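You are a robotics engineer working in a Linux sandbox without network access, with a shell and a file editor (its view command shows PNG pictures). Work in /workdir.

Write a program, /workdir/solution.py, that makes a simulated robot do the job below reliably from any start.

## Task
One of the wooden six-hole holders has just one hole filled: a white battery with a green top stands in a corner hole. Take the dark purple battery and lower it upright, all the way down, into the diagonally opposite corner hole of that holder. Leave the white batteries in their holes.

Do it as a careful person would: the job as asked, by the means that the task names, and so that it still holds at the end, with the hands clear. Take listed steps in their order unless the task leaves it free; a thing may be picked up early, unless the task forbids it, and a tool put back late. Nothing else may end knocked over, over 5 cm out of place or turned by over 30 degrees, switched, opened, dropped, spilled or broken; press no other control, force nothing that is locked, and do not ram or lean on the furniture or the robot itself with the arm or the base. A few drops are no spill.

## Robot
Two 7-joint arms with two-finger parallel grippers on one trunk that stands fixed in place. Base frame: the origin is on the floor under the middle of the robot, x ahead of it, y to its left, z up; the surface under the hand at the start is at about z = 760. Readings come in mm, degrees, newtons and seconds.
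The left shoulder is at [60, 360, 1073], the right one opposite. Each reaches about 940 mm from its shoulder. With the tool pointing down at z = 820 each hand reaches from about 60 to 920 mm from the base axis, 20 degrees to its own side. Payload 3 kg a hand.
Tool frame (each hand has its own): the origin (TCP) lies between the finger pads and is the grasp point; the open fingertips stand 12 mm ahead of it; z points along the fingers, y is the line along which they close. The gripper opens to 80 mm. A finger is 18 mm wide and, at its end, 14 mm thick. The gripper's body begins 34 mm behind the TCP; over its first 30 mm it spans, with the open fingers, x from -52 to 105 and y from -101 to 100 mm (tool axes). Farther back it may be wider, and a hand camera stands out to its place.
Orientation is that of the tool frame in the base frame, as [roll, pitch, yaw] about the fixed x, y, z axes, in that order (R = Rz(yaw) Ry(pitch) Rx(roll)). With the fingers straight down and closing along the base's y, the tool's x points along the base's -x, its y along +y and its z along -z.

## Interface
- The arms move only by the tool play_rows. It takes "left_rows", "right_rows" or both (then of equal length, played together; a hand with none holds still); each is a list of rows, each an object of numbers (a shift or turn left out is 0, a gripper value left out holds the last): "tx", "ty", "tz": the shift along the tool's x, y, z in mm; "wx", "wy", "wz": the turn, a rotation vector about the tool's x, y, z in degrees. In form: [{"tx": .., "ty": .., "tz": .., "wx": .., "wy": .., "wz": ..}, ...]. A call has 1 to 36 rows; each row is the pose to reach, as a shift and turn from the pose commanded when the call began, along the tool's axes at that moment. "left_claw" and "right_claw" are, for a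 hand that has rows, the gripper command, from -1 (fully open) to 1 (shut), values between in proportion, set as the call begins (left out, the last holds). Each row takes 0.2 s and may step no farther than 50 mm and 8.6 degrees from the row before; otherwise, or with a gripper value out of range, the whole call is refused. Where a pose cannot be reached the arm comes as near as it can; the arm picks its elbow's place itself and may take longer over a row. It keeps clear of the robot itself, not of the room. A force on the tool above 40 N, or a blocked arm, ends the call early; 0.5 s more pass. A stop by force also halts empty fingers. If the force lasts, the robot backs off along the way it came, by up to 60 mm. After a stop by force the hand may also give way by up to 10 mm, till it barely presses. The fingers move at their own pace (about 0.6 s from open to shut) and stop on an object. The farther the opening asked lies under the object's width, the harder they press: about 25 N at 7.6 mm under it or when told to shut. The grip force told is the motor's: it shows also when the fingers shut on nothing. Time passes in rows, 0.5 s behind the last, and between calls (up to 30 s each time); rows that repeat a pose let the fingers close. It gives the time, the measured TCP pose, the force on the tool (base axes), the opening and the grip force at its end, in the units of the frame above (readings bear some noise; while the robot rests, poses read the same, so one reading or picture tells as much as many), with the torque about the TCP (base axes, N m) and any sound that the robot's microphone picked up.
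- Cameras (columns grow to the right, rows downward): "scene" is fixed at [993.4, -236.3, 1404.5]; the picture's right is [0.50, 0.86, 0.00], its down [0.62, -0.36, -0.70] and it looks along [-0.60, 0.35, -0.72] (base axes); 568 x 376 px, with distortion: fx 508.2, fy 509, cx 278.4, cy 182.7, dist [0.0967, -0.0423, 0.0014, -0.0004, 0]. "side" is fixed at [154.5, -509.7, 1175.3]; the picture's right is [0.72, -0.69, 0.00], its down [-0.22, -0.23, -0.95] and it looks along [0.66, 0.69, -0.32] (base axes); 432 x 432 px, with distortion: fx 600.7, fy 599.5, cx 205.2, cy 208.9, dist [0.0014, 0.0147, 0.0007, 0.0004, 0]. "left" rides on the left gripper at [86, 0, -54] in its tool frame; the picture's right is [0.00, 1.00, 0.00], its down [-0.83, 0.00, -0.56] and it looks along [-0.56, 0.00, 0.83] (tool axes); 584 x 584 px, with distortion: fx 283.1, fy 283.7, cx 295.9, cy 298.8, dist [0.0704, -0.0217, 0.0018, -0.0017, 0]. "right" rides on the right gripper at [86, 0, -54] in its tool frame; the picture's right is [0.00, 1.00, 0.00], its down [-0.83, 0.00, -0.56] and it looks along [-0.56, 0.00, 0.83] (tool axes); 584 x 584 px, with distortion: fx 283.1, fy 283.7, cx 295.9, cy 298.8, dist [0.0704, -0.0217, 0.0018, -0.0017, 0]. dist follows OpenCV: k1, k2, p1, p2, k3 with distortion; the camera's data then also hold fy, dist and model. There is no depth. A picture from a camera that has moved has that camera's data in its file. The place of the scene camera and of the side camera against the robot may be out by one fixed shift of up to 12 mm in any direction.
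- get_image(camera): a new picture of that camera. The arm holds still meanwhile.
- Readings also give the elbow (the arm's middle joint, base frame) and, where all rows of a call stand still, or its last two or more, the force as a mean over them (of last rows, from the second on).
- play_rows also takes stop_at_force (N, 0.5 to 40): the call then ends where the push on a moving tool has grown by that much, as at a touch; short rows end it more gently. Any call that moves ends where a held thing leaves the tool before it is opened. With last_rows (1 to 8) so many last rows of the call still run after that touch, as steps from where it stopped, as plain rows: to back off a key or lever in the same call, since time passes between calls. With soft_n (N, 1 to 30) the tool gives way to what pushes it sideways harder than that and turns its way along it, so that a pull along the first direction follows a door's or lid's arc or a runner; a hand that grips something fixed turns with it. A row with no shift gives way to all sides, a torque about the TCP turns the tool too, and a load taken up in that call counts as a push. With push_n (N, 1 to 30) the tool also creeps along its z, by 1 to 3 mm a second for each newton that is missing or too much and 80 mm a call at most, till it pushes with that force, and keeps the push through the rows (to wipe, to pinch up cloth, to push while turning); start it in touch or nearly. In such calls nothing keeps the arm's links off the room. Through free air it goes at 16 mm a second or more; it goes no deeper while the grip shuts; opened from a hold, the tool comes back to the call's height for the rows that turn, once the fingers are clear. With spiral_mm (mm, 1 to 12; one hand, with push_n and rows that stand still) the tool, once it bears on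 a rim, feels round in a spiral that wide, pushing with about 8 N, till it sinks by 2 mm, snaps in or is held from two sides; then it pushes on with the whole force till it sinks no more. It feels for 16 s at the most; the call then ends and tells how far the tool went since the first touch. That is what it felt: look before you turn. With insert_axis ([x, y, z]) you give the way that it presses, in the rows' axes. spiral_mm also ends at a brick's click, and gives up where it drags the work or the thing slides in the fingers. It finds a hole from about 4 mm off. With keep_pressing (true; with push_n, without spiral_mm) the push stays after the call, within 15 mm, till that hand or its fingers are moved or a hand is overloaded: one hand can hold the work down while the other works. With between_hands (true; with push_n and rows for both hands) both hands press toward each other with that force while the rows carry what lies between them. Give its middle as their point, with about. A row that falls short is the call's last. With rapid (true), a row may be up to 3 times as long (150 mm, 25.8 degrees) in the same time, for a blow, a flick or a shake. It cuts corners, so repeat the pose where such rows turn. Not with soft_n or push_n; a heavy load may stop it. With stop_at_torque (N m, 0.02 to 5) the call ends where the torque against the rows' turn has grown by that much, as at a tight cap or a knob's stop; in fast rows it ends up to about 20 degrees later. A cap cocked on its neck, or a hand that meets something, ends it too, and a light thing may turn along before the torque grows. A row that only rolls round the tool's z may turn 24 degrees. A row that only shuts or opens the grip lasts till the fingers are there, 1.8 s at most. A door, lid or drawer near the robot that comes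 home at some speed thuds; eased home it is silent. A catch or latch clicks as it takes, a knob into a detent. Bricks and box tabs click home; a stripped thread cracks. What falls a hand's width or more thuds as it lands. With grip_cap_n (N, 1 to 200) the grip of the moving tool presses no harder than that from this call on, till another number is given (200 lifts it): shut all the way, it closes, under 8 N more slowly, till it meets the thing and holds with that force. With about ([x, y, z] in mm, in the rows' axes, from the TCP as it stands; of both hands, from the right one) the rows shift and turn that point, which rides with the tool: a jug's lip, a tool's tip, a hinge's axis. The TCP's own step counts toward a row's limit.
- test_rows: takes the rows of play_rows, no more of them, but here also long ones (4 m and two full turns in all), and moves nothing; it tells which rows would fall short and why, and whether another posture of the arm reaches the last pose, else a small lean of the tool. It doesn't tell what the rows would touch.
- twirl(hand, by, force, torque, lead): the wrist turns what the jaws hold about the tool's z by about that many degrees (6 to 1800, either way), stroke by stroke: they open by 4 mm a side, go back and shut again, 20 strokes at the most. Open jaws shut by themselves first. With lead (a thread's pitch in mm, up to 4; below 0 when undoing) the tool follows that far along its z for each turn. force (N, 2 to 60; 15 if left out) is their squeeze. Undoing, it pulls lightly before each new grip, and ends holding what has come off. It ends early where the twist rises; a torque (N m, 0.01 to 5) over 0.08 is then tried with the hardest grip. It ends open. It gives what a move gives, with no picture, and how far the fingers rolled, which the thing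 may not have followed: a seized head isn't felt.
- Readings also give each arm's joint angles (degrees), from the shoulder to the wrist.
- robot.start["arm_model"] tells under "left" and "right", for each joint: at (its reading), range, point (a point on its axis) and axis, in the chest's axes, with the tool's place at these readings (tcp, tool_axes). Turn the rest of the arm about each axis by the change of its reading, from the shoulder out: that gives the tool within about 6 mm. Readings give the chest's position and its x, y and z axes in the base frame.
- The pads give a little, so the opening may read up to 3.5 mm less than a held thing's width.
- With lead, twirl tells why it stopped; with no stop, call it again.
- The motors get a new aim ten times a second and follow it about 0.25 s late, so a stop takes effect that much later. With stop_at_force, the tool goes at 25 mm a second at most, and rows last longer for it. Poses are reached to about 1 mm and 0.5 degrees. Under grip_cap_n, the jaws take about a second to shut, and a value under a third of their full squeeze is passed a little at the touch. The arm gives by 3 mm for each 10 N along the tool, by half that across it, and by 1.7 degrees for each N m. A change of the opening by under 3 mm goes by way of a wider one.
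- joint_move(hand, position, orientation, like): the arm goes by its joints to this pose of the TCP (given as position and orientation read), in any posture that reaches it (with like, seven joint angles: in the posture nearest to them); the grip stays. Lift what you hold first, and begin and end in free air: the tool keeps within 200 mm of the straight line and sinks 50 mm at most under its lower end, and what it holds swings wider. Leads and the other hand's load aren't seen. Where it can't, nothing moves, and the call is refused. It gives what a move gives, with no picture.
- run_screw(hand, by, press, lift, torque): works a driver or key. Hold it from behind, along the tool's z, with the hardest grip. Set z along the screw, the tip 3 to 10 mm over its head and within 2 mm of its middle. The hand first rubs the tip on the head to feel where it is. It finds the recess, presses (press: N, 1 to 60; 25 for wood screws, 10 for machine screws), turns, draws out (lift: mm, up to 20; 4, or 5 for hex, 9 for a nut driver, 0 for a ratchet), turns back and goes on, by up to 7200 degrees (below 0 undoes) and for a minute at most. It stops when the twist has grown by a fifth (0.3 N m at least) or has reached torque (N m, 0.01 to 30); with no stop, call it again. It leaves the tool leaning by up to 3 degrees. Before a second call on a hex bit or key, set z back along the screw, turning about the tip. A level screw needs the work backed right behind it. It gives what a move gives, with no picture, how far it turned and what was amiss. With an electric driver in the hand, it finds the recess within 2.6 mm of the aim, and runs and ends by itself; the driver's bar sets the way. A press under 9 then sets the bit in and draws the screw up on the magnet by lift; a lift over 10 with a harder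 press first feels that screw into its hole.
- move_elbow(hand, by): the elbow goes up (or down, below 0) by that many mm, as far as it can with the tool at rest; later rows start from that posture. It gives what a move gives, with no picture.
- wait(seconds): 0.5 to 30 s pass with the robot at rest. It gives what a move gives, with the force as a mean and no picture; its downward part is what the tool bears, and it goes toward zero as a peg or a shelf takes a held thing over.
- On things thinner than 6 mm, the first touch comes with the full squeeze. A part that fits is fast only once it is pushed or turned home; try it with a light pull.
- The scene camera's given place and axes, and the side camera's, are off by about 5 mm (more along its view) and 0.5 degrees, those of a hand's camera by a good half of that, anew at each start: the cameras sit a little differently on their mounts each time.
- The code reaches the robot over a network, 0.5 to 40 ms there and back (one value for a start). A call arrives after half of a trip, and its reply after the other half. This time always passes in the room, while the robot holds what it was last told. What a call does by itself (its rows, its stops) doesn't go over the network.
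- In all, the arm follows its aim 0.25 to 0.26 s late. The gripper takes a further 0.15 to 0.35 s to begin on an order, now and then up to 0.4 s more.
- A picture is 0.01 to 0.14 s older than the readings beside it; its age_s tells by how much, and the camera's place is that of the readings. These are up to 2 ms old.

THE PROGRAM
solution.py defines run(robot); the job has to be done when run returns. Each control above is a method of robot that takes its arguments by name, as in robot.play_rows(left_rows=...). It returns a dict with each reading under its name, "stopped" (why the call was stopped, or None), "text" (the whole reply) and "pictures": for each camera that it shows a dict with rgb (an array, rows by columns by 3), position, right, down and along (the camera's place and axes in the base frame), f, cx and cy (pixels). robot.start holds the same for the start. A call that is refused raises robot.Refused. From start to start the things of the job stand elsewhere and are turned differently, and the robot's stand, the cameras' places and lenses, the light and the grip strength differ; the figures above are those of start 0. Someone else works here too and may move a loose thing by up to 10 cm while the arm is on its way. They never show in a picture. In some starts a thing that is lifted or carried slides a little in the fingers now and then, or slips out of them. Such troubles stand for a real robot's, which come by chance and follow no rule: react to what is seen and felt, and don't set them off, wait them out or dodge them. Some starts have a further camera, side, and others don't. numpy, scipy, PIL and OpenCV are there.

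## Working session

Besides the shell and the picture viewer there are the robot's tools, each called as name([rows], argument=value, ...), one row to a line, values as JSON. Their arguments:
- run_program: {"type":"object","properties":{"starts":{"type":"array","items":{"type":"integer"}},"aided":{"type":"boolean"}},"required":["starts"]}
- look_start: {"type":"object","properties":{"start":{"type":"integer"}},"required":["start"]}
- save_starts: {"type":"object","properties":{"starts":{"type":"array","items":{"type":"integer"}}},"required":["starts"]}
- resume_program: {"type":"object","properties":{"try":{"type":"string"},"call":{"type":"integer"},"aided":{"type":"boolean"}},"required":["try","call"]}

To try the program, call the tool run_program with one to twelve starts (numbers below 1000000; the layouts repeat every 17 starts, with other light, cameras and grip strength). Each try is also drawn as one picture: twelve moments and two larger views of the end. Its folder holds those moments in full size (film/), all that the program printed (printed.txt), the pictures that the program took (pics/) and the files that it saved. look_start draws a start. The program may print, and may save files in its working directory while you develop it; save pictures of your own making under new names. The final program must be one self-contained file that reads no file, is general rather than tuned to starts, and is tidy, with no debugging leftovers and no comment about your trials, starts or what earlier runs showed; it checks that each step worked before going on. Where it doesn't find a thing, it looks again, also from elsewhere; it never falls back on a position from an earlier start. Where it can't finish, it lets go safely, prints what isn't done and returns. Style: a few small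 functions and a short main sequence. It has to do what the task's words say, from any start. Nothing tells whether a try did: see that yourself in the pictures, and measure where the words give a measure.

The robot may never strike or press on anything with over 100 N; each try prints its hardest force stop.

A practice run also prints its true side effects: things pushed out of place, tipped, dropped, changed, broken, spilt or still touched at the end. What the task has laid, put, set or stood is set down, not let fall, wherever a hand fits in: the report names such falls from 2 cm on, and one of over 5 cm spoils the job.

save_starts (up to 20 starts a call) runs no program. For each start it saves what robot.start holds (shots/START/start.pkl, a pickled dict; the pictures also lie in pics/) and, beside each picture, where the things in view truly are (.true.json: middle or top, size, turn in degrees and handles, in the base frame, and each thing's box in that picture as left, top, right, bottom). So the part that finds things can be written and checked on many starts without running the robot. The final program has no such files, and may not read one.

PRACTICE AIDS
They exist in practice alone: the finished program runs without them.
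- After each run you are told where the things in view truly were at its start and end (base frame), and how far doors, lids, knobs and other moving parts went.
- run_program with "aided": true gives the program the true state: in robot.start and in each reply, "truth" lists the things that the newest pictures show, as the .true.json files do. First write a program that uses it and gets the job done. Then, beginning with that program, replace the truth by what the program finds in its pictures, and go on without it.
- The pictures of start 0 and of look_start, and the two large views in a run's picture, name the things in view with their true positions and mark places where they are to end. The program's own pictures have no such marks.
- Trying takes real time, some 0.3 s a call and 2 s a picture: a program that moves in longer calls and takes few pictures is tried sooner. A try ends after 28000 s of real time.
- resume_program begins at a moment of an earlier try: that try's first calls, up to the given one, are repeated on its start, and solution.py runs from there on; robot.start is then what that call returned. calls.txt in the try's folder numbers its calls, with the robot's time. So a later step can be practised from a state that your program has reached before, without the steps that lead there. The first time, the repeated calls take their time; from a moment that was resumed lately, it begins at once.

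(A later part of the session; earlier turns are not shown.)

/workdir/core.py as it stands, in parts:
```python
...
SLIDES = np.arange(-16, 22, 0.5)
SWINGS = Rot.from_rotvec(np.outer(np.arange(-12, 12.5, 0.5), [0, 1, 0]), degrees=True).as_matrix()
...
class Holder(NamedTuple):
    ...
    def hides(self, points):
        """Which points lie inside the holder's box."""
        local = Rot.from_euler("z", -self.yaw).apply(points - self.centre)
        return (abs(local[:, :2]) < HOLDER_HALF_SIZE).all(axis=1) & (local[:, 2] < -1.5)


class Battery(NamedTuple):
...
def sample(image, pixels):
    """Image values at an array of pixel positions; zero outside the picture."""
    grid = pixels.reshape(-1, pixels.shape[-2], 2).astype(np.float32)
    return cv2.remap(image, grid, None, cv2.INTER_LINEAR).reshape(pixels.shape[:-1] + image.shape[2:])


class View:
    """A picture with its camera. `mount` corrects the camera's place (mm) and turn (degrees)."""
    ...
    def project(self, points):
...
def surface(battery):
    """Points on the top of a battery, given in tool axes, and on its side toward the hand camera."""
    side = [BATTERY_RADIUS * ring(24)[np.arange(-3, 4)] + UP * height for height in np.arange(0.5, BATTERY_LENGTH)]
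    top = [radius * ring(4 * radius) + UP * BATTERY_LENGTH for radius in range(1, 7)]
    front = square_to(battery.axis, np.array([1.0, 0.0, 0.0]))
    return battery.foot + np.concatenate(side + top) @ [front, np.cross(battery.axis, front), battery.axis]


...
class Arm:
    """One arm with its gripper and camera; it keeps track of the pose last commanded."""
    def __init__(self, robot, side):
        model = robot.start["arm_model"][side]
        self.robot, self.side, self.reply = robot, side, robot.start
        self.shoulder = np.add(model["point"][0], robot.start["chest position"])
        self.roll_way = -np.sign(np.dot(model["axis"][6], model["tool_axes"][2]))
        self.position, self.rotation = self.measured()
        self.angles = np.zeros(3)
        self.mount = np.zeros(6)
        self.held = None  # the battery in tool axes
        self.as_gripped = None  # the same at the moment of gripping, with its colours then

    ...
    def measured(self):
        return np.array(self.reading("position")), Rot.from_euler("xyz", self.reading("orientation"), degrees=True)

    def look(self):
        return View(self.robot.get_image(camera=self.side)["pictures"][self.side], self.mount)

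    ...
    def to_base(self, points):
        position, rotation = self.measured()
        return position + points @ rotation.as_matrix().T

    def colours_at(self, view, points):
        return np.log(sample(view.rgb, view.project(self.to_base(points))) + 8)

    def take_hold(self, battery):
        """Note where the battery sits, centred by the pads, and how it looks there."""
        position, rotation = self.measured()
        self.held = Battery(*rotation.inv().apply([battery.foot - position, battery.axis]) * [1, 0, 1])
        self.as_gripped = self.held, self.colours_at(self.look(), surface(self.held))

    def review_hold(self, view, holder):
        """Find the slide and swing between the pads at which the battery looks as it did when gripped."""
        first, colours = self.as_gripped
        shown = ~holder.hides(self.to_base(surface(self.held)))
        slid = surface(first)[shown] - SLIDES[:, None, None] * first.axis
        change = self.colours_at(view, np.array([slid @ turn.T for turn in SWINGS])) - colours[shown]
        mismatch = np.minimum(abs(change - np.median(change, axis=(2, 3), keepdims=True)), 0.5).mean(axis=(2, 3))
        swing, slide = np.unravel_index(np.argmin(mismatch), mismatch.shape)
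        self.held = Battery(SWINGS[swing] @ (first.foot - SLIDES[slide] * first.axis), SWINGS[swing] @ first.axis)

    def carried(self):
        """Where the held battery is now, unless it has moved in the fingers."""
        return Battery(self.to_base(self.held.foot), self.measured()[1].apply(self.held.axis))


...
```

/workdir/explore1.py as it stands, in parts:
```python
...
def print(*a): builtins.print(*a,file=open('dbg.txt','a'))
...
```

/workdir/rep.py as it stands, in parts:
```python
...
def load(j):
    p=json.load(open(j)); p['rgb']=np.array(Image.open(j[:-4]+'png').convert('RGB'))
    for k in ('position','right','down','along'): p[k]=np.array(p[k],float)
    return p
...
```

```bash
cd /workdir && cat > j1.py <<'E'
from rep import *
import pickle
for d in ['runs/020_start13','runs/020_start9','runs/019_start7001']:
    L=pickle.load(open(d+'/log.pkl','rb')); out=[]
    for cam,p,t,r in L:
        if cam not in('left','right') or abs(r[cam+'_grip_width']-14)>4: continue
        R=Rot.from_euler('xyz',r[cam+'_orientation'],degrees=True); pos=np.array(r[cam+'_position'])
        v=View(p); px=v.project(pos+R.apply([[0,0,35.]]))[0]
        out.append(np.r_[R.inv().apply(np.array(p['position'])-pos),px,p.get('age_s',0)])
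    out=np.array(out); print(d,len(out),'std of camera-in-tool xyz, foot pixel',out.std(0),'range',np.ptp(out,axis=0))
print(p.keys())
E
python j1.py; grep -A200 -m1 'SCENARIO DONE' runs/020_start9/dbg.txt | grep -E 'watch_held|mv' | tail -42 | head -30 | cut -c1-170
```

```text
runs/020_start13 24 std of camera-in-tool xyz, foot pixel [0.15 0.11 0.13 0.24 0.34 0.01] range [0.67 0.46 0.65 0.99 1.6  0.03]
runs/020_start9 15 std of camera-in-tool xyz, foot pixel [0.17 0.16 0.12 0.3  0.35 0.01] range [0.58 0.65 0.5  1.04 1.18 0.02]
runs/019_start7001 8 std of camera-in-tool xyz, foot pixel [0.1  0.14 0.12 0.37 0.3  0.01] range [0.35 0.35 0.36 1.05 0.89 0.03]
dict_keys(['position', 'right', 'down', 'along', 'f', 'cx', 'cy', 'fy', 'dist', 'model', 'age_s', 'rgb'])
  mv l 72.2 [687.9, 193.0, 890.8] [-179.9, 0.1, 165.2] F [-0.2, 0.9, -0.2] w 28.4 0.1  
  mv l 78.2 [784.5, 194.3, 890.1] [179.9, 0.0, -12.9] F [0.3, 0.2, -0.4] w 28.4 0.0  
  mv l 79.7 [784.6, 193.6, 833.3] [179.9, 0.0, -12.9] F [0.0, -0.2, 0.2] w 28.4 0.0  
  mv l 81.9 [785.0, 194.4, 801.8] [179.9, 0.0, -12.9] F [0.7, 0.6, 0.2] w 28.4 0.2 4 
  mv l 84.1 [785.0, 194.4, 801.9] [179.9, 0.0, -12.9] F [-0.2, -0.1, -0.3] w 13.4 38.1  
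  mv l 86.7 [784.8, 194.3, 837.9] [179.9, 0.0, -12.9] F [0.6, -0.2, -0.2] w 13.4 38.3 5 
watch_held (H(goal[711.48 153.45 790.1 ] yaw89.7) B([784.87 194.21 796.26] ax[-0.01  0.    1.  ] lean0.5)) slide -0.0 swing 0.5 seen
  mv l 92.5 [711.8, 153.5, 838.1] [179.9, 0.0, -12.9] F [1.1, -0.3, 0.7] w 13.4 38.1 5 
watch_held (H(goal[712.14 153.33 790.1 ] yaw89.7) B([711.52 153.49 796.46] ax[0. 0. 1.] lean0.1)) slide 0.0 swing 0.0 seen
  mv l 94.2 [711.7, 153.5, 838.0] [179.9, 0.0, -12.9] F [0.4, -0.8, -1.1] w 13.4 37.8 5 
watch_held (H(goal[712.17 153.36 790.1 ] yaw89.7) B([711.42 153.49 796.36] ax[0. 0. 1.] lean0.1)) slide 0.0 swing 0.0 seen
  mv l 95.9 [712.8, 152.8, 837.6] [179.9, 0.0, -12.9] F [0.2, 0.2, -0.7] w 13.4 38.0 5 
watch_held (H(goal[712.21 153.43 790.1 ] yaw89.7) B([712.52 152.79 795.96] ax[0. 0. 1.] lean0.1)) slide 0.0 swing 0.0 seen
  mv l 97.6 [712.3, 153.8, 837.4] [179.9, 0.0, -12.9] F [-0.3, 0.5, -0.2] w 13.4 38.0 5 
watch_held (H(goal[712.33 153.17 790.1 ] yaw89.7) B([712.02 153.79 795.76] ax[0. 0. 1.] lean0.1)) slide 0.0 swing 0.0 seen
  mv l 99.3 [712.6, 152.9, 838.1] [179.9, 0.0, -12.9] F [0.1, 0.9, -0.3] w 13.4 38.0 5 
watch_held (H(goal[712.27 153.36 790.1 ] yaw89.7) B([712.32 152.89 796.46] ax[0. 0. 1.] lean0.1)) slide 0.0 swing 0.0 seen
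  mv l 102.1 [712.8, 152.7, 832.0] [179.9, 0.0, -12.9] F [-1.0, -0.5, 0.1] w 13.4 37.8 4 stopped in row 7 (left hand): the force on the tool changed by as much as w
watch_held (H(goal[712.   153.43 790.1 ] yaw89.7) B([712.17 152.77 790.86] ax[ 0.01 -0.    1.  ] lean0.6)) slide -0.5 swing -0.5 seen
  mv l 103.9 [712.7, 152.9, 837.3] [179.9, 0.0, -12.9] F [-0.3, 0.8, -0.7] w 13.4 37.9 5 
watch_held (H(goal[712.28 153.3  790.1 ] yaw89.7) B([712.42 152.89 795.66] ax[0. 0. 1.] lean0.1)) slide 0.0 swing 0.0 seen
  mv l 106.6 [713.5, 153.0, 832.1] [179.9, 0.0, -12.9] F [-0.1, 0.0, 0.0] w 13.4 38.8 4 stopped in row 8 (left hand): the force on the tool changed by as much as w
watch_held (H(goal[712.14 153.33 790.1 ] yaw89.7) B([713.22 152.99 790.46] ax[0. 0. 1.] lean0.1)) slide 0.0 swing 0.0 seen
  mv l 108.5 [712.4, 152.8, 837.0] [179.9, 0.0, -12.9] F [0.4, 0.2, -0.6] w 13.4 38.3 5 
watch_held (H(goal[712.25 153.27 790.1 ] yaw89.7) B([712.12 152.79 795.36] ax[0. 0. 1.] lean0.1)) slide 0.0 swing 0.0 seen
  mv l 111.2 [713.1, 152.7, 832.3] [179.9, 0.0, -12.9] F [-0.5, -0.4, -0.5] w 13.4 37.9 4 stopped in row 7 (left hand): the force on the tool changed by as much as w
watch_held (H(goal[712.66 153.36 790.1 ] yaw89.8) B([712.81 152.69 790.16] ax[0. 0. 1.] lean0.1)) slide 0.5 swing 0.0 seen
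  mv l 113.1 [713.1, 152.9, 836.9] [-179.7, 0.0, -12.8] F [0.7, 0.7, -1.5] w 13.4 38.9 5 
watch_held (H(goal[712.91 152.98 790.1 ] yaw89.8) B([712.88 153.17 795.26] ax[-0.   -0.01  1.  ] lean0.3)) slide 0.0 swing 0.0 seen
  mv l 114.8 [713.2, 153.1, 838.2] [-179.7, 0.0, -12.8] F [0.6, 0.0, -0.9] w 13.4 37.5  
```

```bash
cd /workdir && cp core.py core_v5a.py && python - <<'E'
s=open('core.py').read()
old=s[s.index('    def colours_at('):s.index('    def carried(')]
new='''    def take_hold(self, battery):
        """Note where the battery sits, centred by the pads, and how it looks there."""
        position, rotation = self.measured()
        view, back = self.look(), rotation.inv().as_matrix()
        view.origin, view.axes = back @ (view.origin - position), back @ view.axes
        self.held = Battery(back @ (battery.foot - position) * [1, 0, 1], back @ battery.axis * [1, 0, 1])
        self.as_gripped = self.held, view

    def review_hold(self, view, holder):
        """Find the slide and swing between the pads at which the battery looks as it did when gripped."""
        first, then = self.as_gripped
        points = surface(first)[~holder.hides(self.to_base(surface(self.held)))]
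        slid = points - SLIDES[:, None, None] * first.axis
        colours = sample(view.rgb, then.project(np.array([slid @ turn.T for turn in SWINGS])))
        change = np.log((colours + 8) / (sample(then.rgb, then.project(points)) + 8))
        mismatch = np.minimum(abs(change - np.median(change, axis=(2, 3), keepdims=True)), 0.5).mean(axis=(2, 3))
        swing, slide = np.unravel_index(np.argmin(mismatch), mismatch.shape)
        self.held = Battery(SWINGS[swing] @ (first.foot - SLIDES[slide] * first.axis), SWINGS[swing] @ first.axis)

'''
s=s.replace(old,new).replace("# the same at the moment of gripping, with its colours then","# the same at the moment of gripping, with the view then, also in tool axes")
open('core.py','w').write(s)
E
cat > j2.py <<'E'
import core,core_v5a,pickle,re,sys
from rep import *
for d in sorted(glob.glob('runs/019*'))+['runs/020_start'+k for k in('13','9','15','0')]:
    L=pickle.load(open(d+'/log.pkl','rb')); T=open(d+'/dbg.txt').read().splitlines()
    seqs=[];cur=None;pic=None;mount=None
    for n,l in enumerate(T):
        if l.startswith('  pic'):
            pic=int(l.split()[1]); cam=L[pic][0]
            if cam in('left','right') and abs(L[pic][3][cam+'_grip_width']-14)<4 and not T[n+1].startswith('watch') and T[n-2].startswith('top_in'): cur=dict(first=pic,b=b,mount=mount,looks=[]); seqs.append(cur)
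        if l.startswith('calibrate'): mount=np.array(re.findall(r'\[(.*?)\]',l)[1].split(),float)
        if l.startswith('locate_battery B'): b=[np.array(x.split(),float) for x in re.findall(r'\[(.*?)\]',l)]
        if l.startswith('watch_held (H') and cur: cur['looks'].append((pic,np.array(re.findall(r'\[(.*?)\]',l)[0].split(),float)))
    q=max(seqs,key=lambda q:len(q['looks']))
    for C in core_v5a,core:
        a=C.Arm.__new__(C.Arm); a.side=L[q['first']][0]; a.reply=L[q['first']][3]; a.look=lambda:C.View(L[q['first']][1],q['mount'])
        a.take_hold(C.Battery(*q['b'])); f=a.held; o=[]
        for pic,goal in q['looks']:
            a.reply=L[pic][3]; a.review_hold(C.View(L[pic][1],q['mount']),C.Holder(goal+[15,30,0],np.pi/2,2))
            o.append('%g/%g'%(round(f.foot@f.axis-a.held.foot@a.held.axis,1),round(np.degrees(np.arcsin(np.cross(f.axis,a.held.axis)[1])),1)))
        print(d[5:],C.__name__[4:],*o[:22])
E
python j2.py
```

```text
019_start3102 _v5a 0/0 0/-1.5 0.5/-0.5 -0/-0.5 -0/-0.5 0/-1 0/0
019_start3102  0/0 0/0 0/0 0/0 0/0 0/0 0/0
019_start48 _v5a -1/0 0/-0.5 0.5/0 -0.5/-0.5 1/-1 0/-0.5 0/-0.5 -0.5/-0.5 0.5/-0.5 0/-0.5 -0.5/-4
019_start48  0/0 0/-0.5 0/0 0/0 0/-1 0/0 0/0 0/0 0/0 0/0 -1/-4
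019_start7001 _v5a -0.5/0.5 -0.5/0 -0.5/0 0.5/0 -0/0.5 0.5/0.5 -2/-4.5
019_start7001  0/0 0/0 0/0 0/0 0/0 0/0 -1.5/-4.5
019_start7007 _v5a 0.5/0.5 0.5/0 0.5/0 0.5/0 0.5/0 0.5/0 0.5/0 0.5/0 0.5/1
019_start7007  0/0 0/0 0/0 0/0 0/0 0/0 0/0 0/0 0/0
020_start13 _v5a 0/1 -0.5/0.5 0/1 -0.5/-0.5 -0.5/-1 -0.5/-0.5 -0.5/-0.5 -0.5/0.5 -0.5/-1 -1/-1 -0.5/-0.5 -0.5/-0.5 -0.5/-1 -0.5/0 -0.5/-0.5 -0.5/-0.5 -0.5/0 -0.5/-0.5 0/2
020_start13  0/0 0/0 0/0 0/0 0/0 0/0 0/0 0/0 0/0 0/0 0/0 0/0 0/0 0/0 0/0 0/0 0/0 0/0 0/0
020_start9 _v5a 0/1 0/0 0/0 0/0 0/0 0/0 -0.5/-0.5 0/0 0/0 0/0 0.5/0 0/0 0/0.5
020_start9  0/1 0/0 0/0 0/0 0/0 0/0 0/-0.5 0/0 0/0 0/0 0/-0.5 0/0 0/0
020_start15 _v5a 2.5/8 2/6.5 2/6 2/7.5 2/7 2/6 2/9 2/7 2/7 2/8.5 2/7 2/7 2.5/9.5 2/7 2.5/7.5 2.5/8.5 2/7 2/7 2.5/10 2/7 2/8.5 2/7.5
020_start15  2.5/10.5 2/7.5 2/7 2/7.5 2/7.5 2/7.5 2.5/10 2/7.5 2/7 2/7 2/7 2/7.5 2.5/10 2/7 2/7 2/7.5 2/7 2/7 2.5/10 2/7.5 2.5/10.5 2/7.5
020_start0 _v5a -0.5/-0.5 -0.5/0 -0/0.5 -0.5/0 -0.5/0.5 -0.5/0 -0.5/0 -0.5/0 -0.5/-0.5 -0/0.5 -0.5/0 -0.5/-3
020_start0  -0/-0.5 0/0 0/0 0/0 0/0 0/0 0/0 0/0 0/0 0/0 0/0 -0/-0.5
```

```bash
cd /workdir && cp core.py solution.py && cp core.py core_v5.py && python -c "
import solution; print([(n,n%17) for n in (10012,21029,32046,43063,54075,65092,76109,87126,98143,109160)])"; awk '{ if (length($0)>120) print FILENAME": "FNR": "length($0) }' solution.py
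```

```text
[(10012, 16), (21029, 0), (32046, 1), (43063, 2), (54075, 15), (65092, 16), (76109, 0), (87126, 1), (98143, 2), (109160, 3)]
solution.py: 434: 123
solution.py: 442: 124
```

run_program(starts=[780010,37373,10012,21029,32046,43063,54075,65092,76109,87126,98143,109160])

```text
start 780010: the program ran to its end; ended at 65 s after 39 calls; force stops 0; side effects: none; picture: runs/023_start780010/film.png
truly, at the start (base frame, mm): alkaline battery middle [723.0, 115.0, 816.0], turned -37.0 degrees; wooden battery holder front right hole top [712.0, 124.0, 763.0], turned -90.0 degrees; tester first spring contact middle [501.0, 335.0, 787.0], slid to -0.0 (shut 0.0, open 4.0); charger start button middle [594.0, 405.0, 787.0], slid to -0.0 (shut 0.0, open 2.0); charger fourth spring contact middle [628.0, 405.0, 793.0], slid to -0.0 (shut 0.0, open 4.0); tester button middle [511.0, 295.0, 781.0], slid to -0.0 (shut 0.0, open 2.0); charger third spring contact middle [628.0, 435.0, 793.0], slid to -0.0 (shut 0.0, open 4.0); battery tester middle [515.0, 315.0, 777.0], turned -90.0 degrees; zinc carbon battery middle [495.0, 408.0, 770.0], turned 90.0 degrees; charger second spring contact middle [628.0, 465.0, 793.0], slid to -0.0 (shut 0.0, open 4.0); small wooden box middle [495.0, 430.0, 776.0], turned -90.0 degrees; zinc carbon battery middle [495.0, 430.0, 770.0], turned -90.0 degrees; zinc carbon battery middle [495.0, 452.0, 770.0], turned -90.0 degrees; recycling tub lid middle [510.0, 560.0, 841.0], turned -90.0 degrees; battery charger middle [630.0, 450.0, 780.0], turned -90.0 degrees; charger first spring contact middle [628.0, 495.0, 793.0], slid to -0.0 (shut 0.0, open 4.0)
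truly, at the end (base frame, mm): alkaline battery middle [713.0, 122.0, 788.0], turned -37.0 degrees; wooden battery holder front right hole top [712.0, 122.0, 763.0], turned -90.0 degrees; torch head middle [490.0, -300.0, 821.0], turned -90.0 degrees; rechargeable battery middle [490.0, -380.0, 788.0], turned 10.0 degrees; tester first spring contact middle [501.0, 335.0, 787.0], slid to -0.0 (shut 0.0, open 4.0); rechargeable battery middle [490.0, -410.0, 788.0], turned 80.0 degrees; torch button middle [478.0, -300.0, 786.0], slid to -0.0 (shut 0.0, open 2.0); rechargeable battery middle [490.0, -440.0, 788.0], turned 150.0 degrees; pocket torch middle [490.0, -300.0, 785.0], turned -90.0 degrees; tester button middle [511.0, 295.0, 781.0], slid to -0.0 (shut 0.0, open 2.0); rechargeables rack middle [505.0, -410.0, 775.0], turned -90.0 degrees; battery tester middle [515.0, 315.0, 777.0], turned -90.0 degrees; small wooden box middle [495.0, 430.0, 776.0], turned -90.0 degrees; zinc carbon battery middle [495.0, 430.0, 770.0], turned -90.0 degrees; recycling tub lid middle [510.0, 560.0, 841.0], turned -90.0 degrees; charger start button middle [594.0, 405.0, 787.0], slid to -0.0 (shut 0.0, open 2.0)
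truly, parts that move: tester first spring contact slides from 0 (shut) to 4 (open) mm: -0 at the start, -0 to -0 on the way, -0 at the end; charger start button slides from 0 (shut) to 2 (open) mm: -0 at the start, -0 to -0 on the way, -0 at the end; charger fourth spring contact slides from 0 (shut) to 4 (open) mm: -0 at the start, -0 to -0 on the way, -0 at the end; tester button slides from 0 (shut) to 2 (open) mm: -0 at the start, -0 to -0 on the way, -0 at the end; charger third spring contact slides from 0 (shut) to 4 (open) mm: -0 at the start, -0 to -0 on the way, -0 at the end; charger second spring contact slides from 0 (shut) to 4 (open) mm: -0 at the start, -0 to -0 on the way, -0 at the end; charger first spring contact slides from 0 (shut) to 4 (open) mm: -0 at the start, -0 to -0 on the way, -0 at the end; first label right end turns from -150 (shut) to 150 (open) degrees: -0 at the start, -0 to -0 on the way, -0 at the end
Done: the purple battery is seated in the corner opposite the green-topped one.

start 37373: the program ran to its end; ended at 55 s after 34 calls; force stops 0; side effects: none; picture: runs/023_start37373/film.png
truly, at the start (base frame, mm): alkaline battery middle [834.0, -63.0, 816.0], turned -90.0 degrees; wooden battery holder front right hole top [818.0, -75.0, 763.0], turned -90.0 degrees; first label left end middle [617.0, 148.0, 760.0], turned to -0.0 degrees (shut -150.0, open 150.0); paper label middle [617.0, 126.0, 760.0], turned -90.0 degrees; first label right end middle [617.0, 103.0, 760.0], turned to -0.0 degrees (shut -150.0, open 150.0); torch head middle [540.0, -350.0, 821.0], turned -90.0 degrees; tester button middle [561.0, 245.0, 781.0], slid to -0.0 (shut 0.0, open 2.0); battery tester middle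 [565.0, 265.0, 777.0], turned -90.0 degrees; tester first spring contact middle [551.0, 285.0, 787.0], slid to -0.0 (shut 0.0, open 4.0); second label left end middle [574.0, 32.0, 760.0], turned to -0.0 degrees (shut -150.0, open 150.0); torch button middle [528.0, -350.0, 786.0], slid to -0.0 (shut 0.0, open 2.0); charger fourth spring contact middle [678.0, 355.0, 793.0], slid to -0.0 (shut 0.0, open 4.0); paper label middle [574.0, 10.0, 760.0], turned -90.0 degrees; pocket torch middle [540.0, -350.0, 785.0], turned -90.0 degrees; charger start button middle [644.0, 355.0, 787.0], slid to -0.0 (shut 0.0, open 2.0); paper label middle [577.0, -228.0, 760.0], turned -90.0 degrees
truly, at the end (base frame, mm): alkaline battery middle [819.0, -76.0, 788.0], turned -97.0 degrees; wooden battery holder front right hole top [818.0, -75.0, 763.0], turned -90.0 degrees; torch head middle [540.0, -350.0, 821.0], turned -90.0 degrees; recycling tub lid middle [560.0, 510.0, 841.0], turned -90.0 degrees; torch button middle [528.0, -350.0, 786.0], slid to -0.0 (shut 0.0, open 2.0); pocket torch middle [540.0, -350.0, 785.0], turned -90.0 degrees; rechargeable battery middle [540.0, -430.0, 788.0], turned 10.0 degrees; tester first spring contact middle [551.0, 285.0, 787.0], slid to -0.0 (shut 0.0, open 4.0); rechargeable battery middle [540.0, -460.0, 788.0], turned 80.0 degrees; small wooden box middle [545.0, 380.0, 776.0], turned -90.0 degrees; zinc carbon battery middle [545.0, 358.0, 770.0], turned 90.0 degrees; zinc carbon battery middle [545.0, 380.0, 770.0], turned -90.0 degrees; zinc carbon battery middle [545.0, 402.0, 770.0], turned -90.0 degrees; rechargeable battery middle [540.0, -490.0, 788.0], turned 150.0 degrees; tester button middle [561.0, 245.0, 781.0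], slid to -0.0 (shut 0.0, open 2.0); rechargeables rack middle [555.0, -460.0, 775.0], turned -90.0 degrees
truly, parts that move: first label left end turns from -150 (shut) to 150 (open) degrees: -0 at the start, -0 to -0 on the way, -0 at the end; first label right end turns from -150 (shut) to 150 (open) degrees: -0 at the start, -0 to -0 on the way, -0 at the end; tester button slides from 0 (shut) to 2 (open) mm: -0 at the start, -0 to -0 on the way, -0 at the end; tester first spring contact slides from 0 (shut) to 4 (open) mm: -0 at the start, -0 to -0 on the way, -0 at the end; second label left end turns from -150 (shut) to 150 (open) degrees: -0 at the start, -0 to -0 on the way, -0 at the end; torch button slides from 0 (shut) to 2 (open) mm: -0 at the start, -0 to -0 on the way, -0 at the end; charger fourth spring contact slides from 0 (shut) to 4 (open) mm: -0 at the start, -0 to -0 on the way, -0 at the end; charger start button slides from 0 (shut) to 2 (open) mm: -0 at the start, -0 to -0 on the way, -0 at the end
Setback: the battery slipped out.
Done: the purple battery is seated in the corner opposite the green-topped one.

start 10012: the program ran to its end; ended at 85 s after 61 calls; force stops 0; side effects: none; picture: runs/023_start10012/film.png
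truly, at the start (base frame, mm): alkaline battery middle [723.0, 115.0, 816.0], turned -37.0 degrees; wooden battery holder front right hole top [712.0, 124.0, 763.0], turned -90.0 degrees; charger fourth spring contact middle [628.0, 405.0, 793.0], slid to -0.0 (shut 0.0, open 4.0); charger start button middle [594.0, 405.0, 787.0], slid to -0.0 (shut 0.0, open 2.0); tester first spring contact middle [501.0, 335.0, 787.0], slid to -0.0 (shut 0.0, open 4.0); tester button middle [511.0, 295.0, 781.0], slid to -0.0 (shut 0.0, open 2.0); torch head middle [490.0, -300.0, 821.0], turned -90.0 degrees; charger third spring contact middle [628.0, 435.0, 793.0], slid to -0.0 (shut 0.0, open 4.0); battery tester middle [515.0, 315.0, 777.0], turned -90.0 degrees; fourth label left end middle [527.0, -156.0, 760.0], turned to -0.0 degrees (shut -150.0, open 150.0); paper label middle [527.0, -178.0, 760.0], turned -90.0 degrees; fourth label right end middle [527.0, -201.0, 760.0], turned to -0.0 degrees (shut -150.0, open 150.0); charger second spring contact middle [628.0, 465.0, 793.0], slid to -0.0 (shut 0.0, open 4.0); third label right end middle [524.0, -83.0, 760.0], turned to -0.0 degrees (shut -150.0, open 150.0); square wooden frame middle [724.0, -173.0, 761.0], turned -90.0 degrees; battery charger middle [630.0, 450.0, 780.0], turned -90.0 degrees
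truly, at the end (base frame, mm): alkaline battery middle [712.0, 125.0, 788.0], turned -34.0 degrees; wooden battery holder front right hole top [713.0, 125.0, 763.0], turned -90.0 degrees; torch head middle [490.0, -300.0, 821.0], turned -90.0 degrees; rechargeable battery middle [490.0, -380.0, 788.0], turned 10.0 degrees; rechargeable battery middle [490.0, -410.0, 788.0], turned 80.0 degrees; torch button middle [478.0, -300.0, 786.0], slid to -0.0 (shut 0.0, open 2.0); rechargeable battery middle [490.0, -440.0, 788.0], turned 150.0 degrees; tester button middle [511.0, 295.0, 781.0], slid to -0.0 (shut 0.0, open 2.0); pocket torch middle [490.0, -300.0, 785.0], turned -90.0 degrees; battery tester middle [515.0, 315.0, 777.0], turned -90.0 degrees; zinc carbon battery middle [495.0, 408.0, 770.0], turned 90.0 degrees; rechargeables rack middle [505.0, -410.0, 775.0], turned -90.0 degrees; small wooden box middle [495.0, 430.0, 776.0], turned -90.0 degrees; zinc carbon battery middle [495.0, 430.0, 770.0], turned -90.0 degrees; recycling tub lid middle [510.0, 560.0, 841.0], turned -90.0 degrees; charger start button middle [594.0, 405.0, 787.0], slid to -0.0 (shut 0.0, open 2.0)
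truly, parts that move: charger fourth spring contact slides from 0 (shut) to 4 (open) mm: -0 at the start, -0 to -0 on the way, -0 at the end; charger start button slides from 0 (shut) to 2 (open) mm: -0 at the start, -0 to -0 on the way, -0 at the end; tester first spring contact slides from 0 (shut) to 4 (open) mm: -0 at the start, -0 to -0 on the way, -0 at the end; tester button slides from 0 (shut) to 2 (open) mm: -0 at the start, -0 to -0 on the way, -0 at the end; charger third spring contact slides from 0 (shut) to 4 (open) mm: -0 at the start, -0 to -0 on the way, -0 at the end; fourth label left end turns from -150 (shut) to 150 (open) degrees: -0 at the start, -0 to -0 on the way, -0 at the end; fourth label right end turns from -150 (shut) to 150 (open) degrees: -0 at the start, -0 to -0 on the way, -0 at the end; charger second spring contact slides from 0 (shut) to 4 (open) mm: -0 at the start, -0 to -0 on the way, -0 at the end
Done: the purple battery is seated in the corner opposite the green-topped one.

start 21029: the program ran to its end; ended at 71 s after 45 calls; force stops 0; side effects: none; picture: runs/023_start21029/film.png
truly, at the start (base frame, mm): alkaline battery middle [696.0, -13.0, 816.0], turned -90.0 degrees; wooden battery holder front right hole top [680.0, -25.0, 763.0], turned -90.0 degrees; torch head middle [490.0, -300.0, 821.0], turned -90.0 degrees; torch button middle [478.0, -300.0, 786.0], slid to -0.0 (shut 0.0, open 2.0); first label right end middle [567.0, 153.0, 760.0], turned to -0.0 degrees (shut -150.0, open 150.0); paper label middle [567.0, 176.0, 760.0], turned -90.0 degrees; first label left end middle [567.0, 198.0, 760.0], turned to -0.0 degrees (shut -150.0, open 150.0); pocket torch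 middle [490.0, -300.0, 785.0], turned -90.0 degrees; second label left end middle [524.0, 82.0, 760.0], turned to -0.0 degrees (shut -150.0, open 150.0); tester button middle [511.0, 295.0, 781.0], slid to -0.0 (shut 0.0, open 2.0); paper label middle [524.0, 60.0, 760.0], turned -90.0 degrees; fourth label right end middle [527.0, -201.0, 760.0], turned to -0.0 degrees (shut -150.0, open 150.0); second label right end middle [524.0, 37.0, 760.0], turned to -0.0 degrees (shut -150.0, open 150.0); paper label middle [527.0, -178.0, 760.0], turned -90.0 degrees; rechargeable battery middle [490.0, -380.0, 788.0], turned 10.0 degrees; fourth label left end middle [527.0, -156.0, 760.0], turned to -0.0 degrees (shut -150.0, open 150.0)
truly, at the end (base frame, mm): alkaline battery middle [680.0, -26.0, 788.0], turned -90.0 degrees; wooden battery holder front right hole top [680.0, -25.0, 763.0], turned -90.0 degrees; torch head middle [490.0, -300.0, 821.0], turned -90.0 degrees; rechargeable battery middle [490.0, -380.0, 788.0], turned 10.0 degrees; tester first spring contact middle [501.0, 335.0, 787.0], slid to -0.0 (shut 0.0, open 4.0); rechargeable battery middle [490.0, -410.0, 788.0], turned 80.0 degrees; torch button middle [478.0, -300.0, 786.0], slid to -0.0 (shut 0.0, open 2.0); rechargeable battery middle [490.0, -440.0, 788.0], turned 150.0 degrees; pocket torch middle [490.0, -300.0, 785.0], turned -90.0 degrees; tester button middle [511.0, 295.0, 781.0], slid to -0.0 (shut 0.0, open 2.0); rechargeables rack middle [505.0, -410.0, 775.0], turned -90.0 degrees; battery tester middle [515.0, 315.0, 777.0], turned -90.0 degrees; zinc carbon battery middle [495.0, 408.0, 770.0], turned 90.0 degrees; small wooden box middle [495.0, 430.0, 776.0], turned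 -90.0 degrees; zinc carbon battery middle [495.0, 430.0, 770.0], turned -90.0 degrees; recycling tub lid middle [510.0, 560.0, 841.0], turned -90.0 degrees
truly, parts that move: torch button slides from 0 (shut) to 2 (open) mm: -0 at the start, -0 to -0 on the way, -0 at the end; first label right end turns from -150 (shut) to 150 (open) degrees: -0 at the start, -0 to -0 on the way, -0 at the end; first label left end turns from -150 (shut) to 150 (open) degrees: -0 at the start, -0 to -0 on the way, -0 at the end; second label left end turns from -150 (shut) to 150 (open) degrees: -0 at the start, -0 to -0 on the way, -0 at the end; tester button slides from 0 (shut) to 2 (open) mm: -0 at the start, -0 to -0 on the way, -0 at the end; fourth label right end turns from -150 (shut) to 150 (open) degrees: -0 at the start, -0 to -0 on the way, -0 at the end; second label right end turns from -150 (shut) to 150 (open) degrees: -0 at the start, -0 to -0 on the way, -0 at the end; fourth label left end turns from -150 (shut) to 150 (open) degrees: -0 at the start, -0 to -0 on the way, -0 at the end
Done: the purple battery is seated in the corner opposite the green-topped one.

start 32046: the program ran to its end; ended at 82 s after 55 calls; force stops 0; side effects: none; picture: runs/023_start32046/film.png
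truly, at the start (base frame, mm): alkaline battery middle [840.0, -13.0, 816.0], turned -90.0 degrees; wooden battery holder front right hole top [824.0, -25.0, 763.0], turned -90.0 degrees; torch head middle [490.0, -300.0, 821.0], turned -90.0 degrees; rechargeable battery middle [490.0, -380.0, 788.0], turned 10.0 degrees; pocket torch middle [490.0, -300.0, 785.0], turned -90.0 degrees; motor rig first spring contact middle [654.0, -392.0, 775.0], slid to -0.0 (shut 0.0, open 4.0); rechargeable battery middle [490.0, -410.0, 788.0], turned 80.0 degrees; rechargeables rack middle [505.0, -410.0, 775.0], turned -90.0 degrees; rechargeable battery middle [490.0, -440.0, 788.0], turned 150.0 degrees; motor switch middle [655.0, -483.0, 795.0], turned to -0.0 degrees (shut 0.0, open 34.0); fourth label right end middle [527.0, -201.0, 760.0], turned to -0.0 degrees (shut -150.0, open 150.0); motor rig second spring contact middle [706.0, -422.0, 775.0], slid to -0.0 (shut 0.0, open 4.0); propeller middle [708.0, -490.0, 826.0], turned to -0.0 degrees (shut 0.0, open 360.0); motor test rig middle [690.0, -450.0, 801.0], turned -90.0 degrees; paper label middle [527.0, -178.0, 760.0], turned -90.0 degrees; fourth label left end middle [527.0, -156.0, 760.0], turned to -0.0 degrees (shut -150.0, open 150.0)
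truly, at the end (base frame, mm): alkaline battery middle [824.0, -25.0, 788.0], turned -90.0 degrees; wooden battery holder front right hole top [824.0, -25.0, 763.0], turned -90.0 degrees; torch head middle [490.0, -300.0, 821.0], turned -90.0 degrees; rechargeable battery middle [490.0, -380.0, 788.0], turned 10.0 degrees; tester first spring contact middle [501.0, 335.0, 787.0], slid to -0.0 (shut 0.0, open 4.0); rechargeable battery middle [490.0, -410.0, 788.0], turned 80.0 degrees; torch button middle [478.0, -300.0, 786.0], slid to -0.0 (shut 0.0, open 2.0); rechargeable battery middle [490.0, -440.0, 788.0], turned 150.0 degrees; pocket torch middle [490.0, -300.0, 785.0], turned -90.0 degrees; tester button middle [511.0, 295.0, 781.0], slid to -0.0 (shut 0.0, open 2.0); rechargeables rack middle [505.0, -410.0, 775.0], turned -90.0 degrees; zinc carbon battery middle [495.0, 408.0, 770.0], turned 90.0 degrees; battery tester middle [515.0, 315.0, 777.0], turned -90.0 degrees; small wooden box middle [495.0, 430.0, 776.0], turned -90.0 degrees; recycling tub lid middle [510.0, 560.0, 841.0], turned -90.0 degrees; zinc carbon battery middle [495.0, 430.0, 770.0], turned -90.0 degrees
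truly, parts that move: motor rig first spring contact slides from 0 (shut) to 4 (open) mm: -0 at the start, -0 to -0 on the way, -0 at the end; motor switch turns from 0 (shut) to 34 (open) degrees: -0 at the start, -0 to -0 on the way, -0 at the end; fourth label right end turns from -150 (shut) to 150 (open) degrees: -0 at the start, -0 to -0 on the way, -0 at the end; motor rig second spring contact slides from 0 (shut) to 4 (open) mm: -0 at the start, -0 to -0 on the way, -0 at the end; propeller turns from 0 (shut) to 360 (open) degrees: -0 at the start, -0 to -0 on the way, -0 at the end; fourth label left end turns from -150 (shut) to 150 (open) degrees: -0 at the start, -0 to -0 on the way, -0 at the end; tester first spring contact slides from 0 (shut) to 4 (open) mm: -0 at the start, -0 to -0 on the way, -0 at the end; tester button slides from 0 (shut) to 2 (open) mm: -0 at the start, -0 to -0 on the way, -0 at the end
Done: the purple battery is seated in the corner opposite the green-topped one.

start 43063: the program ran to its end; ended at 80 s after 55 calls; force stops 0; side effects: none; picture: runs/023_start43063/film.png
truly, at the start (base frame, mm): alkaline battery middle [713.0, 94.0, 816.0], turned -92.0 degrees; wooden battery holder front right hole top [712.0, 80.0, 763.0], turned -90.0 degrees; torch head middle [490.0, -300.0, 821.0], turned -90.0 degrees; paper label middle [527.0, -178.0, 760.0], turned -90.0 degrees; fourth label left end middle [527.0, -156.0, 760.0], turned to -0.0 degrees (shut -150.0, open 150.0); fourth label right end middle [527.0, -201.0, 760.0], turned to -0.0 degrees (shut -150.0, open 150.0); torch button middle [478.0, -300.0, 786.0], slid to -0.0 (shut 0.0, open 2.0); pocket torch middle [490.0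, -300.0, 785.0], turned -90.0 degrees; third label right end middle [524.0, -83.0, 760.0], turned to -0.0 degrees (shut -150.0, open 150.0); tester first spring contact middle [501.0, 335.0, 787.0], slid to -0.0 (shut 0.0, open 4.0); paper label middle [524.0, -60.0, 760.0], turned -90.0 degrees; charger start button middle [594.0, 405.0, 787.0], slid to -0.0 (shut 0.0, open 2.0); recycling tub lid middle [510.0, 560.0, 841.0], turned -90.0 degrees; tester button middle [511.0, 295.0, 781.0], slid to -0.0 (shut 0.0, open 2.0); third label left end middle [524.0, -38.0, 760.0], turned to -0.0 degrees (shut -150.0, open 150.0); zinc carbon battery middle [495.0, 408.0, 770.0], turned 90.0 degrees
truly, at the end (base frame, mm): alkaline battery middle [712.0, 80.0, 788.0], turned -91.0 degrees; wooden battery holder front right hole top [712.0, 80.0, 763.0], turned -90.0 degrees; torch head middle [490.0, -300.0, 821.0], turned -90.0 degrees; rechargeable battery middle [490.0, -380.0, 788.0], turned 10.0 degrees; tester first spring contact middle [501.0, 335.0, 787.0], slid to -0.0 (shut 0.0, open 4.0); rechargeable battery middle [490.0, -410.0, 788.0], turned 80.0 degrees; torch button middle [478.0, -300.0, 786.0], slid to -0.0 (shut 0.0, open 2.0); rechargeable battery middle [490.0, -440.0, 788.0], turned 150.0 degrees; pocket torch middle [490.0, -300.0, 785.0], turned -90.0 degrees; tester button middle [511.0, 295.0, 781.0], slid to -0.0 (shut 0.0, open 2.0); rechargeables rack middle [505.0, -410.0, 775.0], turned -90.0 degrees; battery tester middle [515.0, 315.0, 777.0], turned -90.0 degrees; small wooden box middle [495.0, 430.0, 776.0], turned -90.0 degrees; zinc carbon battery middle [495.0, 430.0, 770.0], turned -90.0 degrees; recycling tub lid middle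 [510.0, 560.0, 841.0], turned -90.0 degrees; charger start button middle [594.0, 405.0, 787.0], slid to -0.0 (shut 0.0, open 2.0)
truly, parts that move: fourth label left end turns from -150 (shut) to 150 (open) degrees: -0 at the start, -0 to -0 on the way, -0 at the end; fourth label right end turns from -150 (shut) to 150 (open) degrees: -0 at the start, -0 to -0 on the way, -0 at the end; torch button slides from 0 (shut) to 2 (open) mm: -0 at the start, -0 to -0 on the way, -0 at the end; third label right end turns from -150 (shut) to 150 (open) degrees: -0 at the start, -0 to -0 on the way, -0 at the end; tester first spring contact slides from 0 (shut) to 4 (open) mm: -0 at the start, -0 to -0 on the way, -0 at the end; charger start button slides from 0 (shut) to 2 (open) mm: -0 at the start, -0 to -0 on the way, -0 at the end; tester button slides from 0 (shut) to 2 (open) mm: -0 at the start, -0 to -0 on the way, -0 at the end; third label left end turns from -150 (shut) to 150 (open) degrees: -0 at the start, -0 to -0 on the way, -0 at the end
Done: the purple battery is seated in the corner opposite the green-topped one.

start 54075: the program ran to its end; ended at 74 s after 51 calls; force stops 0; side effects: none; picture: runs/023_start54075/film.png
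truly, at the start (base frame, mm): alkaline battery middle [728.0, 90.0, 816.0], turned -90.0 degrees; wooden battery holder front right hole top [712.0, 78.0, 763.0], turned -90.0 degrees; charger fourth spring contact middle [628.0, 405.0, 793.0], slid to -0.0 (shut 0.0, open 4.0); fourth label left end middle [527.0, -156.0, 760.0], turned to -0.0 degrees (shut -150.0, open 150.0); third label right end middle [524.0, -83.0, 760.0], turned to -0.0 degrees (shut -150.0, open 150.0); charger start button middle [594.0, 405.0, 787.0], slid to -0.0 (shut 0.0, open 2.0); paper label middle [527.0, -178.0, 760.0], turned -90.0 degrees; paper label middle [524.0, -60.0, 760.0], turned -90.0 degrees; tester first spring contact middle [501.0, 335.0, 787.0], slid to -0.0 (shut 0.0, open 4.0); torch head middle [490.0, -300.0, 821.0], turned -90.0 degrees; charger third spring contact middle [628.0, 435.0, 793.0], slid to -0.0 (shut 0.0, open 4.0); fourth label right end middle [527.0, -201.0, 760.0], turned to -0.0 degrees (shut -150.0, open 150.0); tester button middle [511.0, 295.0, 781.0], slid to -0.0 (shut 0.0, open 2.0); third label left end middle [524.0, -38.0, 760.0], turned to -0.0 degrees (shut -150.0, open 150.0); battery tester middle [515.0, 315.0, 777.0], turned -90.0 degrees; charger second spring contact middle [628.0, 465.0, 793.0], slid to -0.0 (shut 0.0, open 4.0)
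truly, at the end (base frame, mm): alkaline battery middle [713.0, 78.0, 788.0], turned -85.0 degrees; wooden battery holder front right hole top [713.0, 78.0, 763.0], turned -90.0 degrees; torch head middle [490.0, -300.0, 821.0], turned -90.0 degrees; rechargeable battery middle [490.0, -380.0, 788.0], turned 10.0 degrees; rechargeable battery middle [490.0, -410.0, 788.0], turned 80.0 degrees; torch button middle [478.0, -300.0, 786.0], slid to -0.0 (shut 0.0, open 2.0); rechargeable battery middle [490.0, -440.0, 788.0], turned 150.0 degrees; tester button middle [511.0, 295.0, 781.0], slid to -0.0 (shut 0.0, open 2.0); pocket torch middle [490.0, -300.0, 785.0], turned -90.0 degrees; rechargeables rack middle [505.0, -410.0, 775.0], turned -90.0 degrees; battery tester middle [515.0, 315.0, 777.0], turned -90.0 degrees; small wooden box middle [495.0, 430.0, 776.0], turned -90.0 degrees; recycling tub lid middle [510.0, 560.0, 841.0], turned -90.0 degrees; charger start button middle [594.0, 405.0, 787.0], slid to -0.0 (shut 0.0, open 2.0); zinc carbon battery middle [495.0, 452.0, 770.0], turned -90.0 degrees; battery charger middle [630.0, 450.0, 780.0], turned -90.0 degrees
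truly, parts that move: charger fourth spring contact slides from 0 (shut) to 4 (open) mm: -0 at the start, -0 to -0 on the way, -0 at the end; fourth label left end turns from -150 (shut) to 150 (open) degrees: -0 at the start, -0 to -0 on the way, -0 at the end; third label right end turns from -150 (shut) to 150 (open) degrees: -0 at the start, -0 to -0 on the way, -0 at the end; charger start button slides from 0 (shut) to 2 (open) mm: -0 at the start, -0 to -0 on the way, -0 at the end; tester first spring contact slides from 0 (shut) to 4 (open) mm: -0 at the start, -0 to -0 on the way, -0 at the end; charger third spring contact slides from 0 (shut) to 4 (open) mm: -0 at the start, -0 to -0 on the way, -0 at the end; fourth label right end turns from -150 (shut) to 150 (open) degrees: -0 at the start, -0 to -0 on the way, -0 at the end; tester button slides from 0 (shut) to 2 (open) mm: -0 at the start, -0 to -0 on the way, -0 at the end
Done: the purple battery is seated in the corner opposite the green-topped one.

start 65092: the program ran to its end; ended at 68 s after 45 calls; force stops 0; side effects: none; picture: runs/023_start65092/film.png
truly, at the start (base frame, mm): alkaline battery middle [723.0, 115.0, 816.0], turned -37.0 degrees; wooden battery holder front right hole top [712.0, 124.0, 763.0], turned -90.0 degrees; fourth label left end middle [527.0, -156.0, 760.0], turned to -0.0 degrees (shut -150.0, open 150.0); third label right end middle [524.0, -83.0, 760.0], turned to -0.0 degrees (shut -150.0, open 150.0); paper label middle [527.0, -178.0, 760.0], turned -90.0 degrees; paper label middle [524.0, -60.0, 760.0], turned -90.0 degrees; fourth label right end middle [527.0, -201.0, 760.0], turned to -0.0 degrees (shut -150.0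, open 150.0); third label left end middle [524.0, -38.0, 760.0], turned to -0.0 degrees (shut -150.0, open 150.0); torch head middle [490.0, -300.0, 821.0], turned -90.0 degrees; long wooden template middle [546.0, 0.0, 761.0], turned -90.0 degrees; second label right end middle [524.0, 38.0, 760.0], turned to -0.0 degrees (shut -150.0, open 150.0); torch button middle [478.0, -300.0, 786.0], slid to -0.0 (shut 0.0, open 2.0); pocket torch middle [490.0, -300.0, 785.0], turned -90.0 degrees; tester first spring contact middle [501.0, 335.0, 787.0], slid to -0.0 (shut 0.0, open 4.0); tester button middle [511.0, 295.0, 781.0], slid to -0.0 (shut 0.0, open 2.0); square wooden frame middle [724.0, -173.0, 761.0], turned -90.0 degrees
truly, at the end (base frame, mm): alkaline battery middle [713.0, 124.0, 788.0], turned -37.0 degrees; wooden battery holder front right hole top [713.0, 125.0, 763.0], turned -90.0 degrees; torch head middle [490.0, -300.0, 821.0], turned -90.0 degrees; rechargeable battery middle [490.0, -380.0, 788.0], turned 10.0 degrees; rechargeable battery middle [490.0, -410.0, 788.0], turned 80.0 degrees; torch button middle [478.0, -300.0, 786.0], slid to -0.0 (shut 0.0, open 2.0); rechargeable battery middle [490.0, -440.0, 788.0], turned 150.0 degrees; pocket torch middle [490.0, -300.0, 785.0], turned -90.0 degrees; tester button middle [511.0, 295.0, 781.0], slid to -0.0 (shut 0.0, open 2.0); rechargeables rack middle [505.0, -410.0, 775.0], turned -90.0 degrees; battery tester middle [515.0, 315.0, 777.0], turned -90.0 degrees; recycling tub lid middle [510.0, 560.0, 841.0], turned -90.0 degrees; small wooden box middle [495.0, 430.0, 776.0], turned -90.0 degrees; zinc carbon battery middle [495.0, 430.0, 770.0], turned -90.0 degrees; charger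 start button middle [594.0, 405.0, 787.0], slid to -0.0 (shut 0.0, open 2.0); zinc carbon battery middle [495.0, 452.0, 770.0], turned -90.0 degrees
truly, parts that move: fourth label left end turns from -150 (shut) to 150 (open) degrees: -0 at the start, -0 to -0 on the way, -0 at the end; third label right end turns from -150 (shut) to 150 (open) degrees: -0 at the start, -0 to -0 on the way, -0 at the end; fourth label right end turns from -150 (shut) to 150 (open) degrees: -0 at the start, -0 to -0 on the way, -0 at the end; third label left end turns from -150 (shut) to 150 (open) degrees: -0 at the start, -0 to -0 on the way, -0 at the end; second label right end turns from -150 (shut) to 150 (open) degrees: -0 at the start, -0 to -0 on the way, -0 at the end; torch button slides from 0 (shut) to 2 (open) mm: -0 at the start, -0 to -0 on the way, -0 at the end; tester first spring contact slides from 0 (shut) to 4 (open) mm: -0 at the start, -0 to -0 on the way, -0 at the end; tester button slides from 0 (shut) to 2 (open) mm: -0 at the start, -0 to -0 on the way, -0 at the end
Done: the purple battery is seated in the corner opposite the green-topped one.

start 76109: the program ran to its end; ended at 78 s after 51 calls; force stops 0; side effects: none; picture: runs/023_start76109/film.png
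truly, at the start (base frame, mm): alkaline battery middle [696.0, -13.0, 816.0], turned -90.0 degrees; wooden battery holder front right hole top [680.0, -25.0, 763.0], turned -90.0 degrees; tester button middle [511.0, 295.0, 781.0], slid to -0.0 (shut 0.0, open 2.0); first label left end middle [567.0, 198.0, 760.0], turned to -0.0 degrees (shut -150.0, open 150.0); paper label middle [567.0, 176.0, 760.0], turned -90.0 degrees; torch head middle [490.0, -300.0, 821.0], turned -90.0 degrees; first label right end middle [567.0, 153.0, 760.0], turned to -0.0 degrees (shut -150.0, open 150.0); tester first spring contact middle [501.0, 335.0, 787.0], slid to -0.0 (shut 0.0, open 4.0); battery tester middle [515.0, 315.0, 777.0], turned -90.0 degrees; second label left end middle [524.0, 82.0, 760.0], turned to -0.0 degrees (shut -150.0, open 150.0); paper label middle [524.0, 60.0, 760.0], turned -90.0 degrees; rechargeable battery middle [490.0, -380.0, 788.0], turned 10.0 degrees; motor rig first spring contact middle [654.0, -392.0, 775.0], slid to -0.0 (shut 0.0, open 4.0); pocket torch middle [490.0, -300.0, 785.0], turned -90.0 degrees; second label right end middle [524.0, 37.0, 760.0], turned to -0.0 degrees (shut -150.0, open 150.0); rechargeable battery middle [490.0, -410.0, 788.0], turned 80.0 degrees
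truly, at the end (base frame, mm): alkaline battery middle [681.0, -25.0, 788.0], turned -90.0 degrees; wooden battery holder front right hole top [680.0, -25.0, 763.0], turned -90.0 degrees; torch head middle [490.0, -300.0, 821.0], turned -90.0 degrees; rechargeable battery middle [490.0, -380.0, 788.0], turned 10.0 degrees; tester first spring contact middle [501.0, 335.0, 787.0], slid to -0.0 (shut 0.0, open 4.0); rechargeable battery middle [490.0, -410.0, 788.0], turned 80.0 degrees; torch button middle [478.0, -300.0, 786.0], slid to -0.0 (shut 0.0, open 2.0); rechargeable battery middle [490.0, -440.0, 788.0], turned 150.0 degrees; pocket torch middle [490.0, -300.0, 785.0], turned -90.0 degrees; tester button middle [511.0, 295.0, 781.0], slid to -0.0 (shut 0.0, open 2.0); rechargeables rack middle [505.0, -410.0, 775.0], turned -90.0 degrees; zinc carbon battery middle [495.0, 408.0, 770.0], turned 90.0 degrees; battery tester middle [515.0, 315.0, 777.0], turned -90.0 degrees; small wooden box middle [495.0, 430.0, 776.0], turned -90.0 degrees; recycling tub lid middle [510.0, 560.0, 841.0], turned -90.0 degrees; zinc carbon battery middle [495.0, 430.0, 770.0], turned -90.0 degrees
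truly, parts that move: tester button slides from 0 (shut) to 2 (open) mm: -0 at the start, -0 to -0 on the way, -0 at the end; first label left end turns from -150 (shut) to 150 (open) degrees: -0 at the start, -0 to -0 on the way, -0 at the end; first label right end turns from -150 (shut) to 150 (open) degrees: -0 at the start, -0 to -0 on the way, -0 at the end; tester first spring contact slides from 0 (shut) to 4 (open) mm: -0 at the start, -0 to -0 on the way, -0 at the end; second label left end turns from -150 (shut) to 150 (open) degrees: -0 at the start, -0 to -0 on the way, -0 at the end; motor rig first spring contact slides from 0 (shut) to 4 (open) mm: -0 at the start, -0 to -0 on the way, -0 at the end; second label right end turns from -150 (shut) to 150 (open) degrees: -0 at the start, -0 to -0 on the way, -0 at the end; propeller turns from 0 (shut) to 360 (open) degrees: -0 at the start, -0 to -0 on the way, -0 at the end
Done: the purple battery is seated in the corner opposite the green-topped one.

start 87126: the program ran to its end; ended at 72 s after 45 calls; force stops 0; side effects: none; picture: runs/023_start87126/film.png
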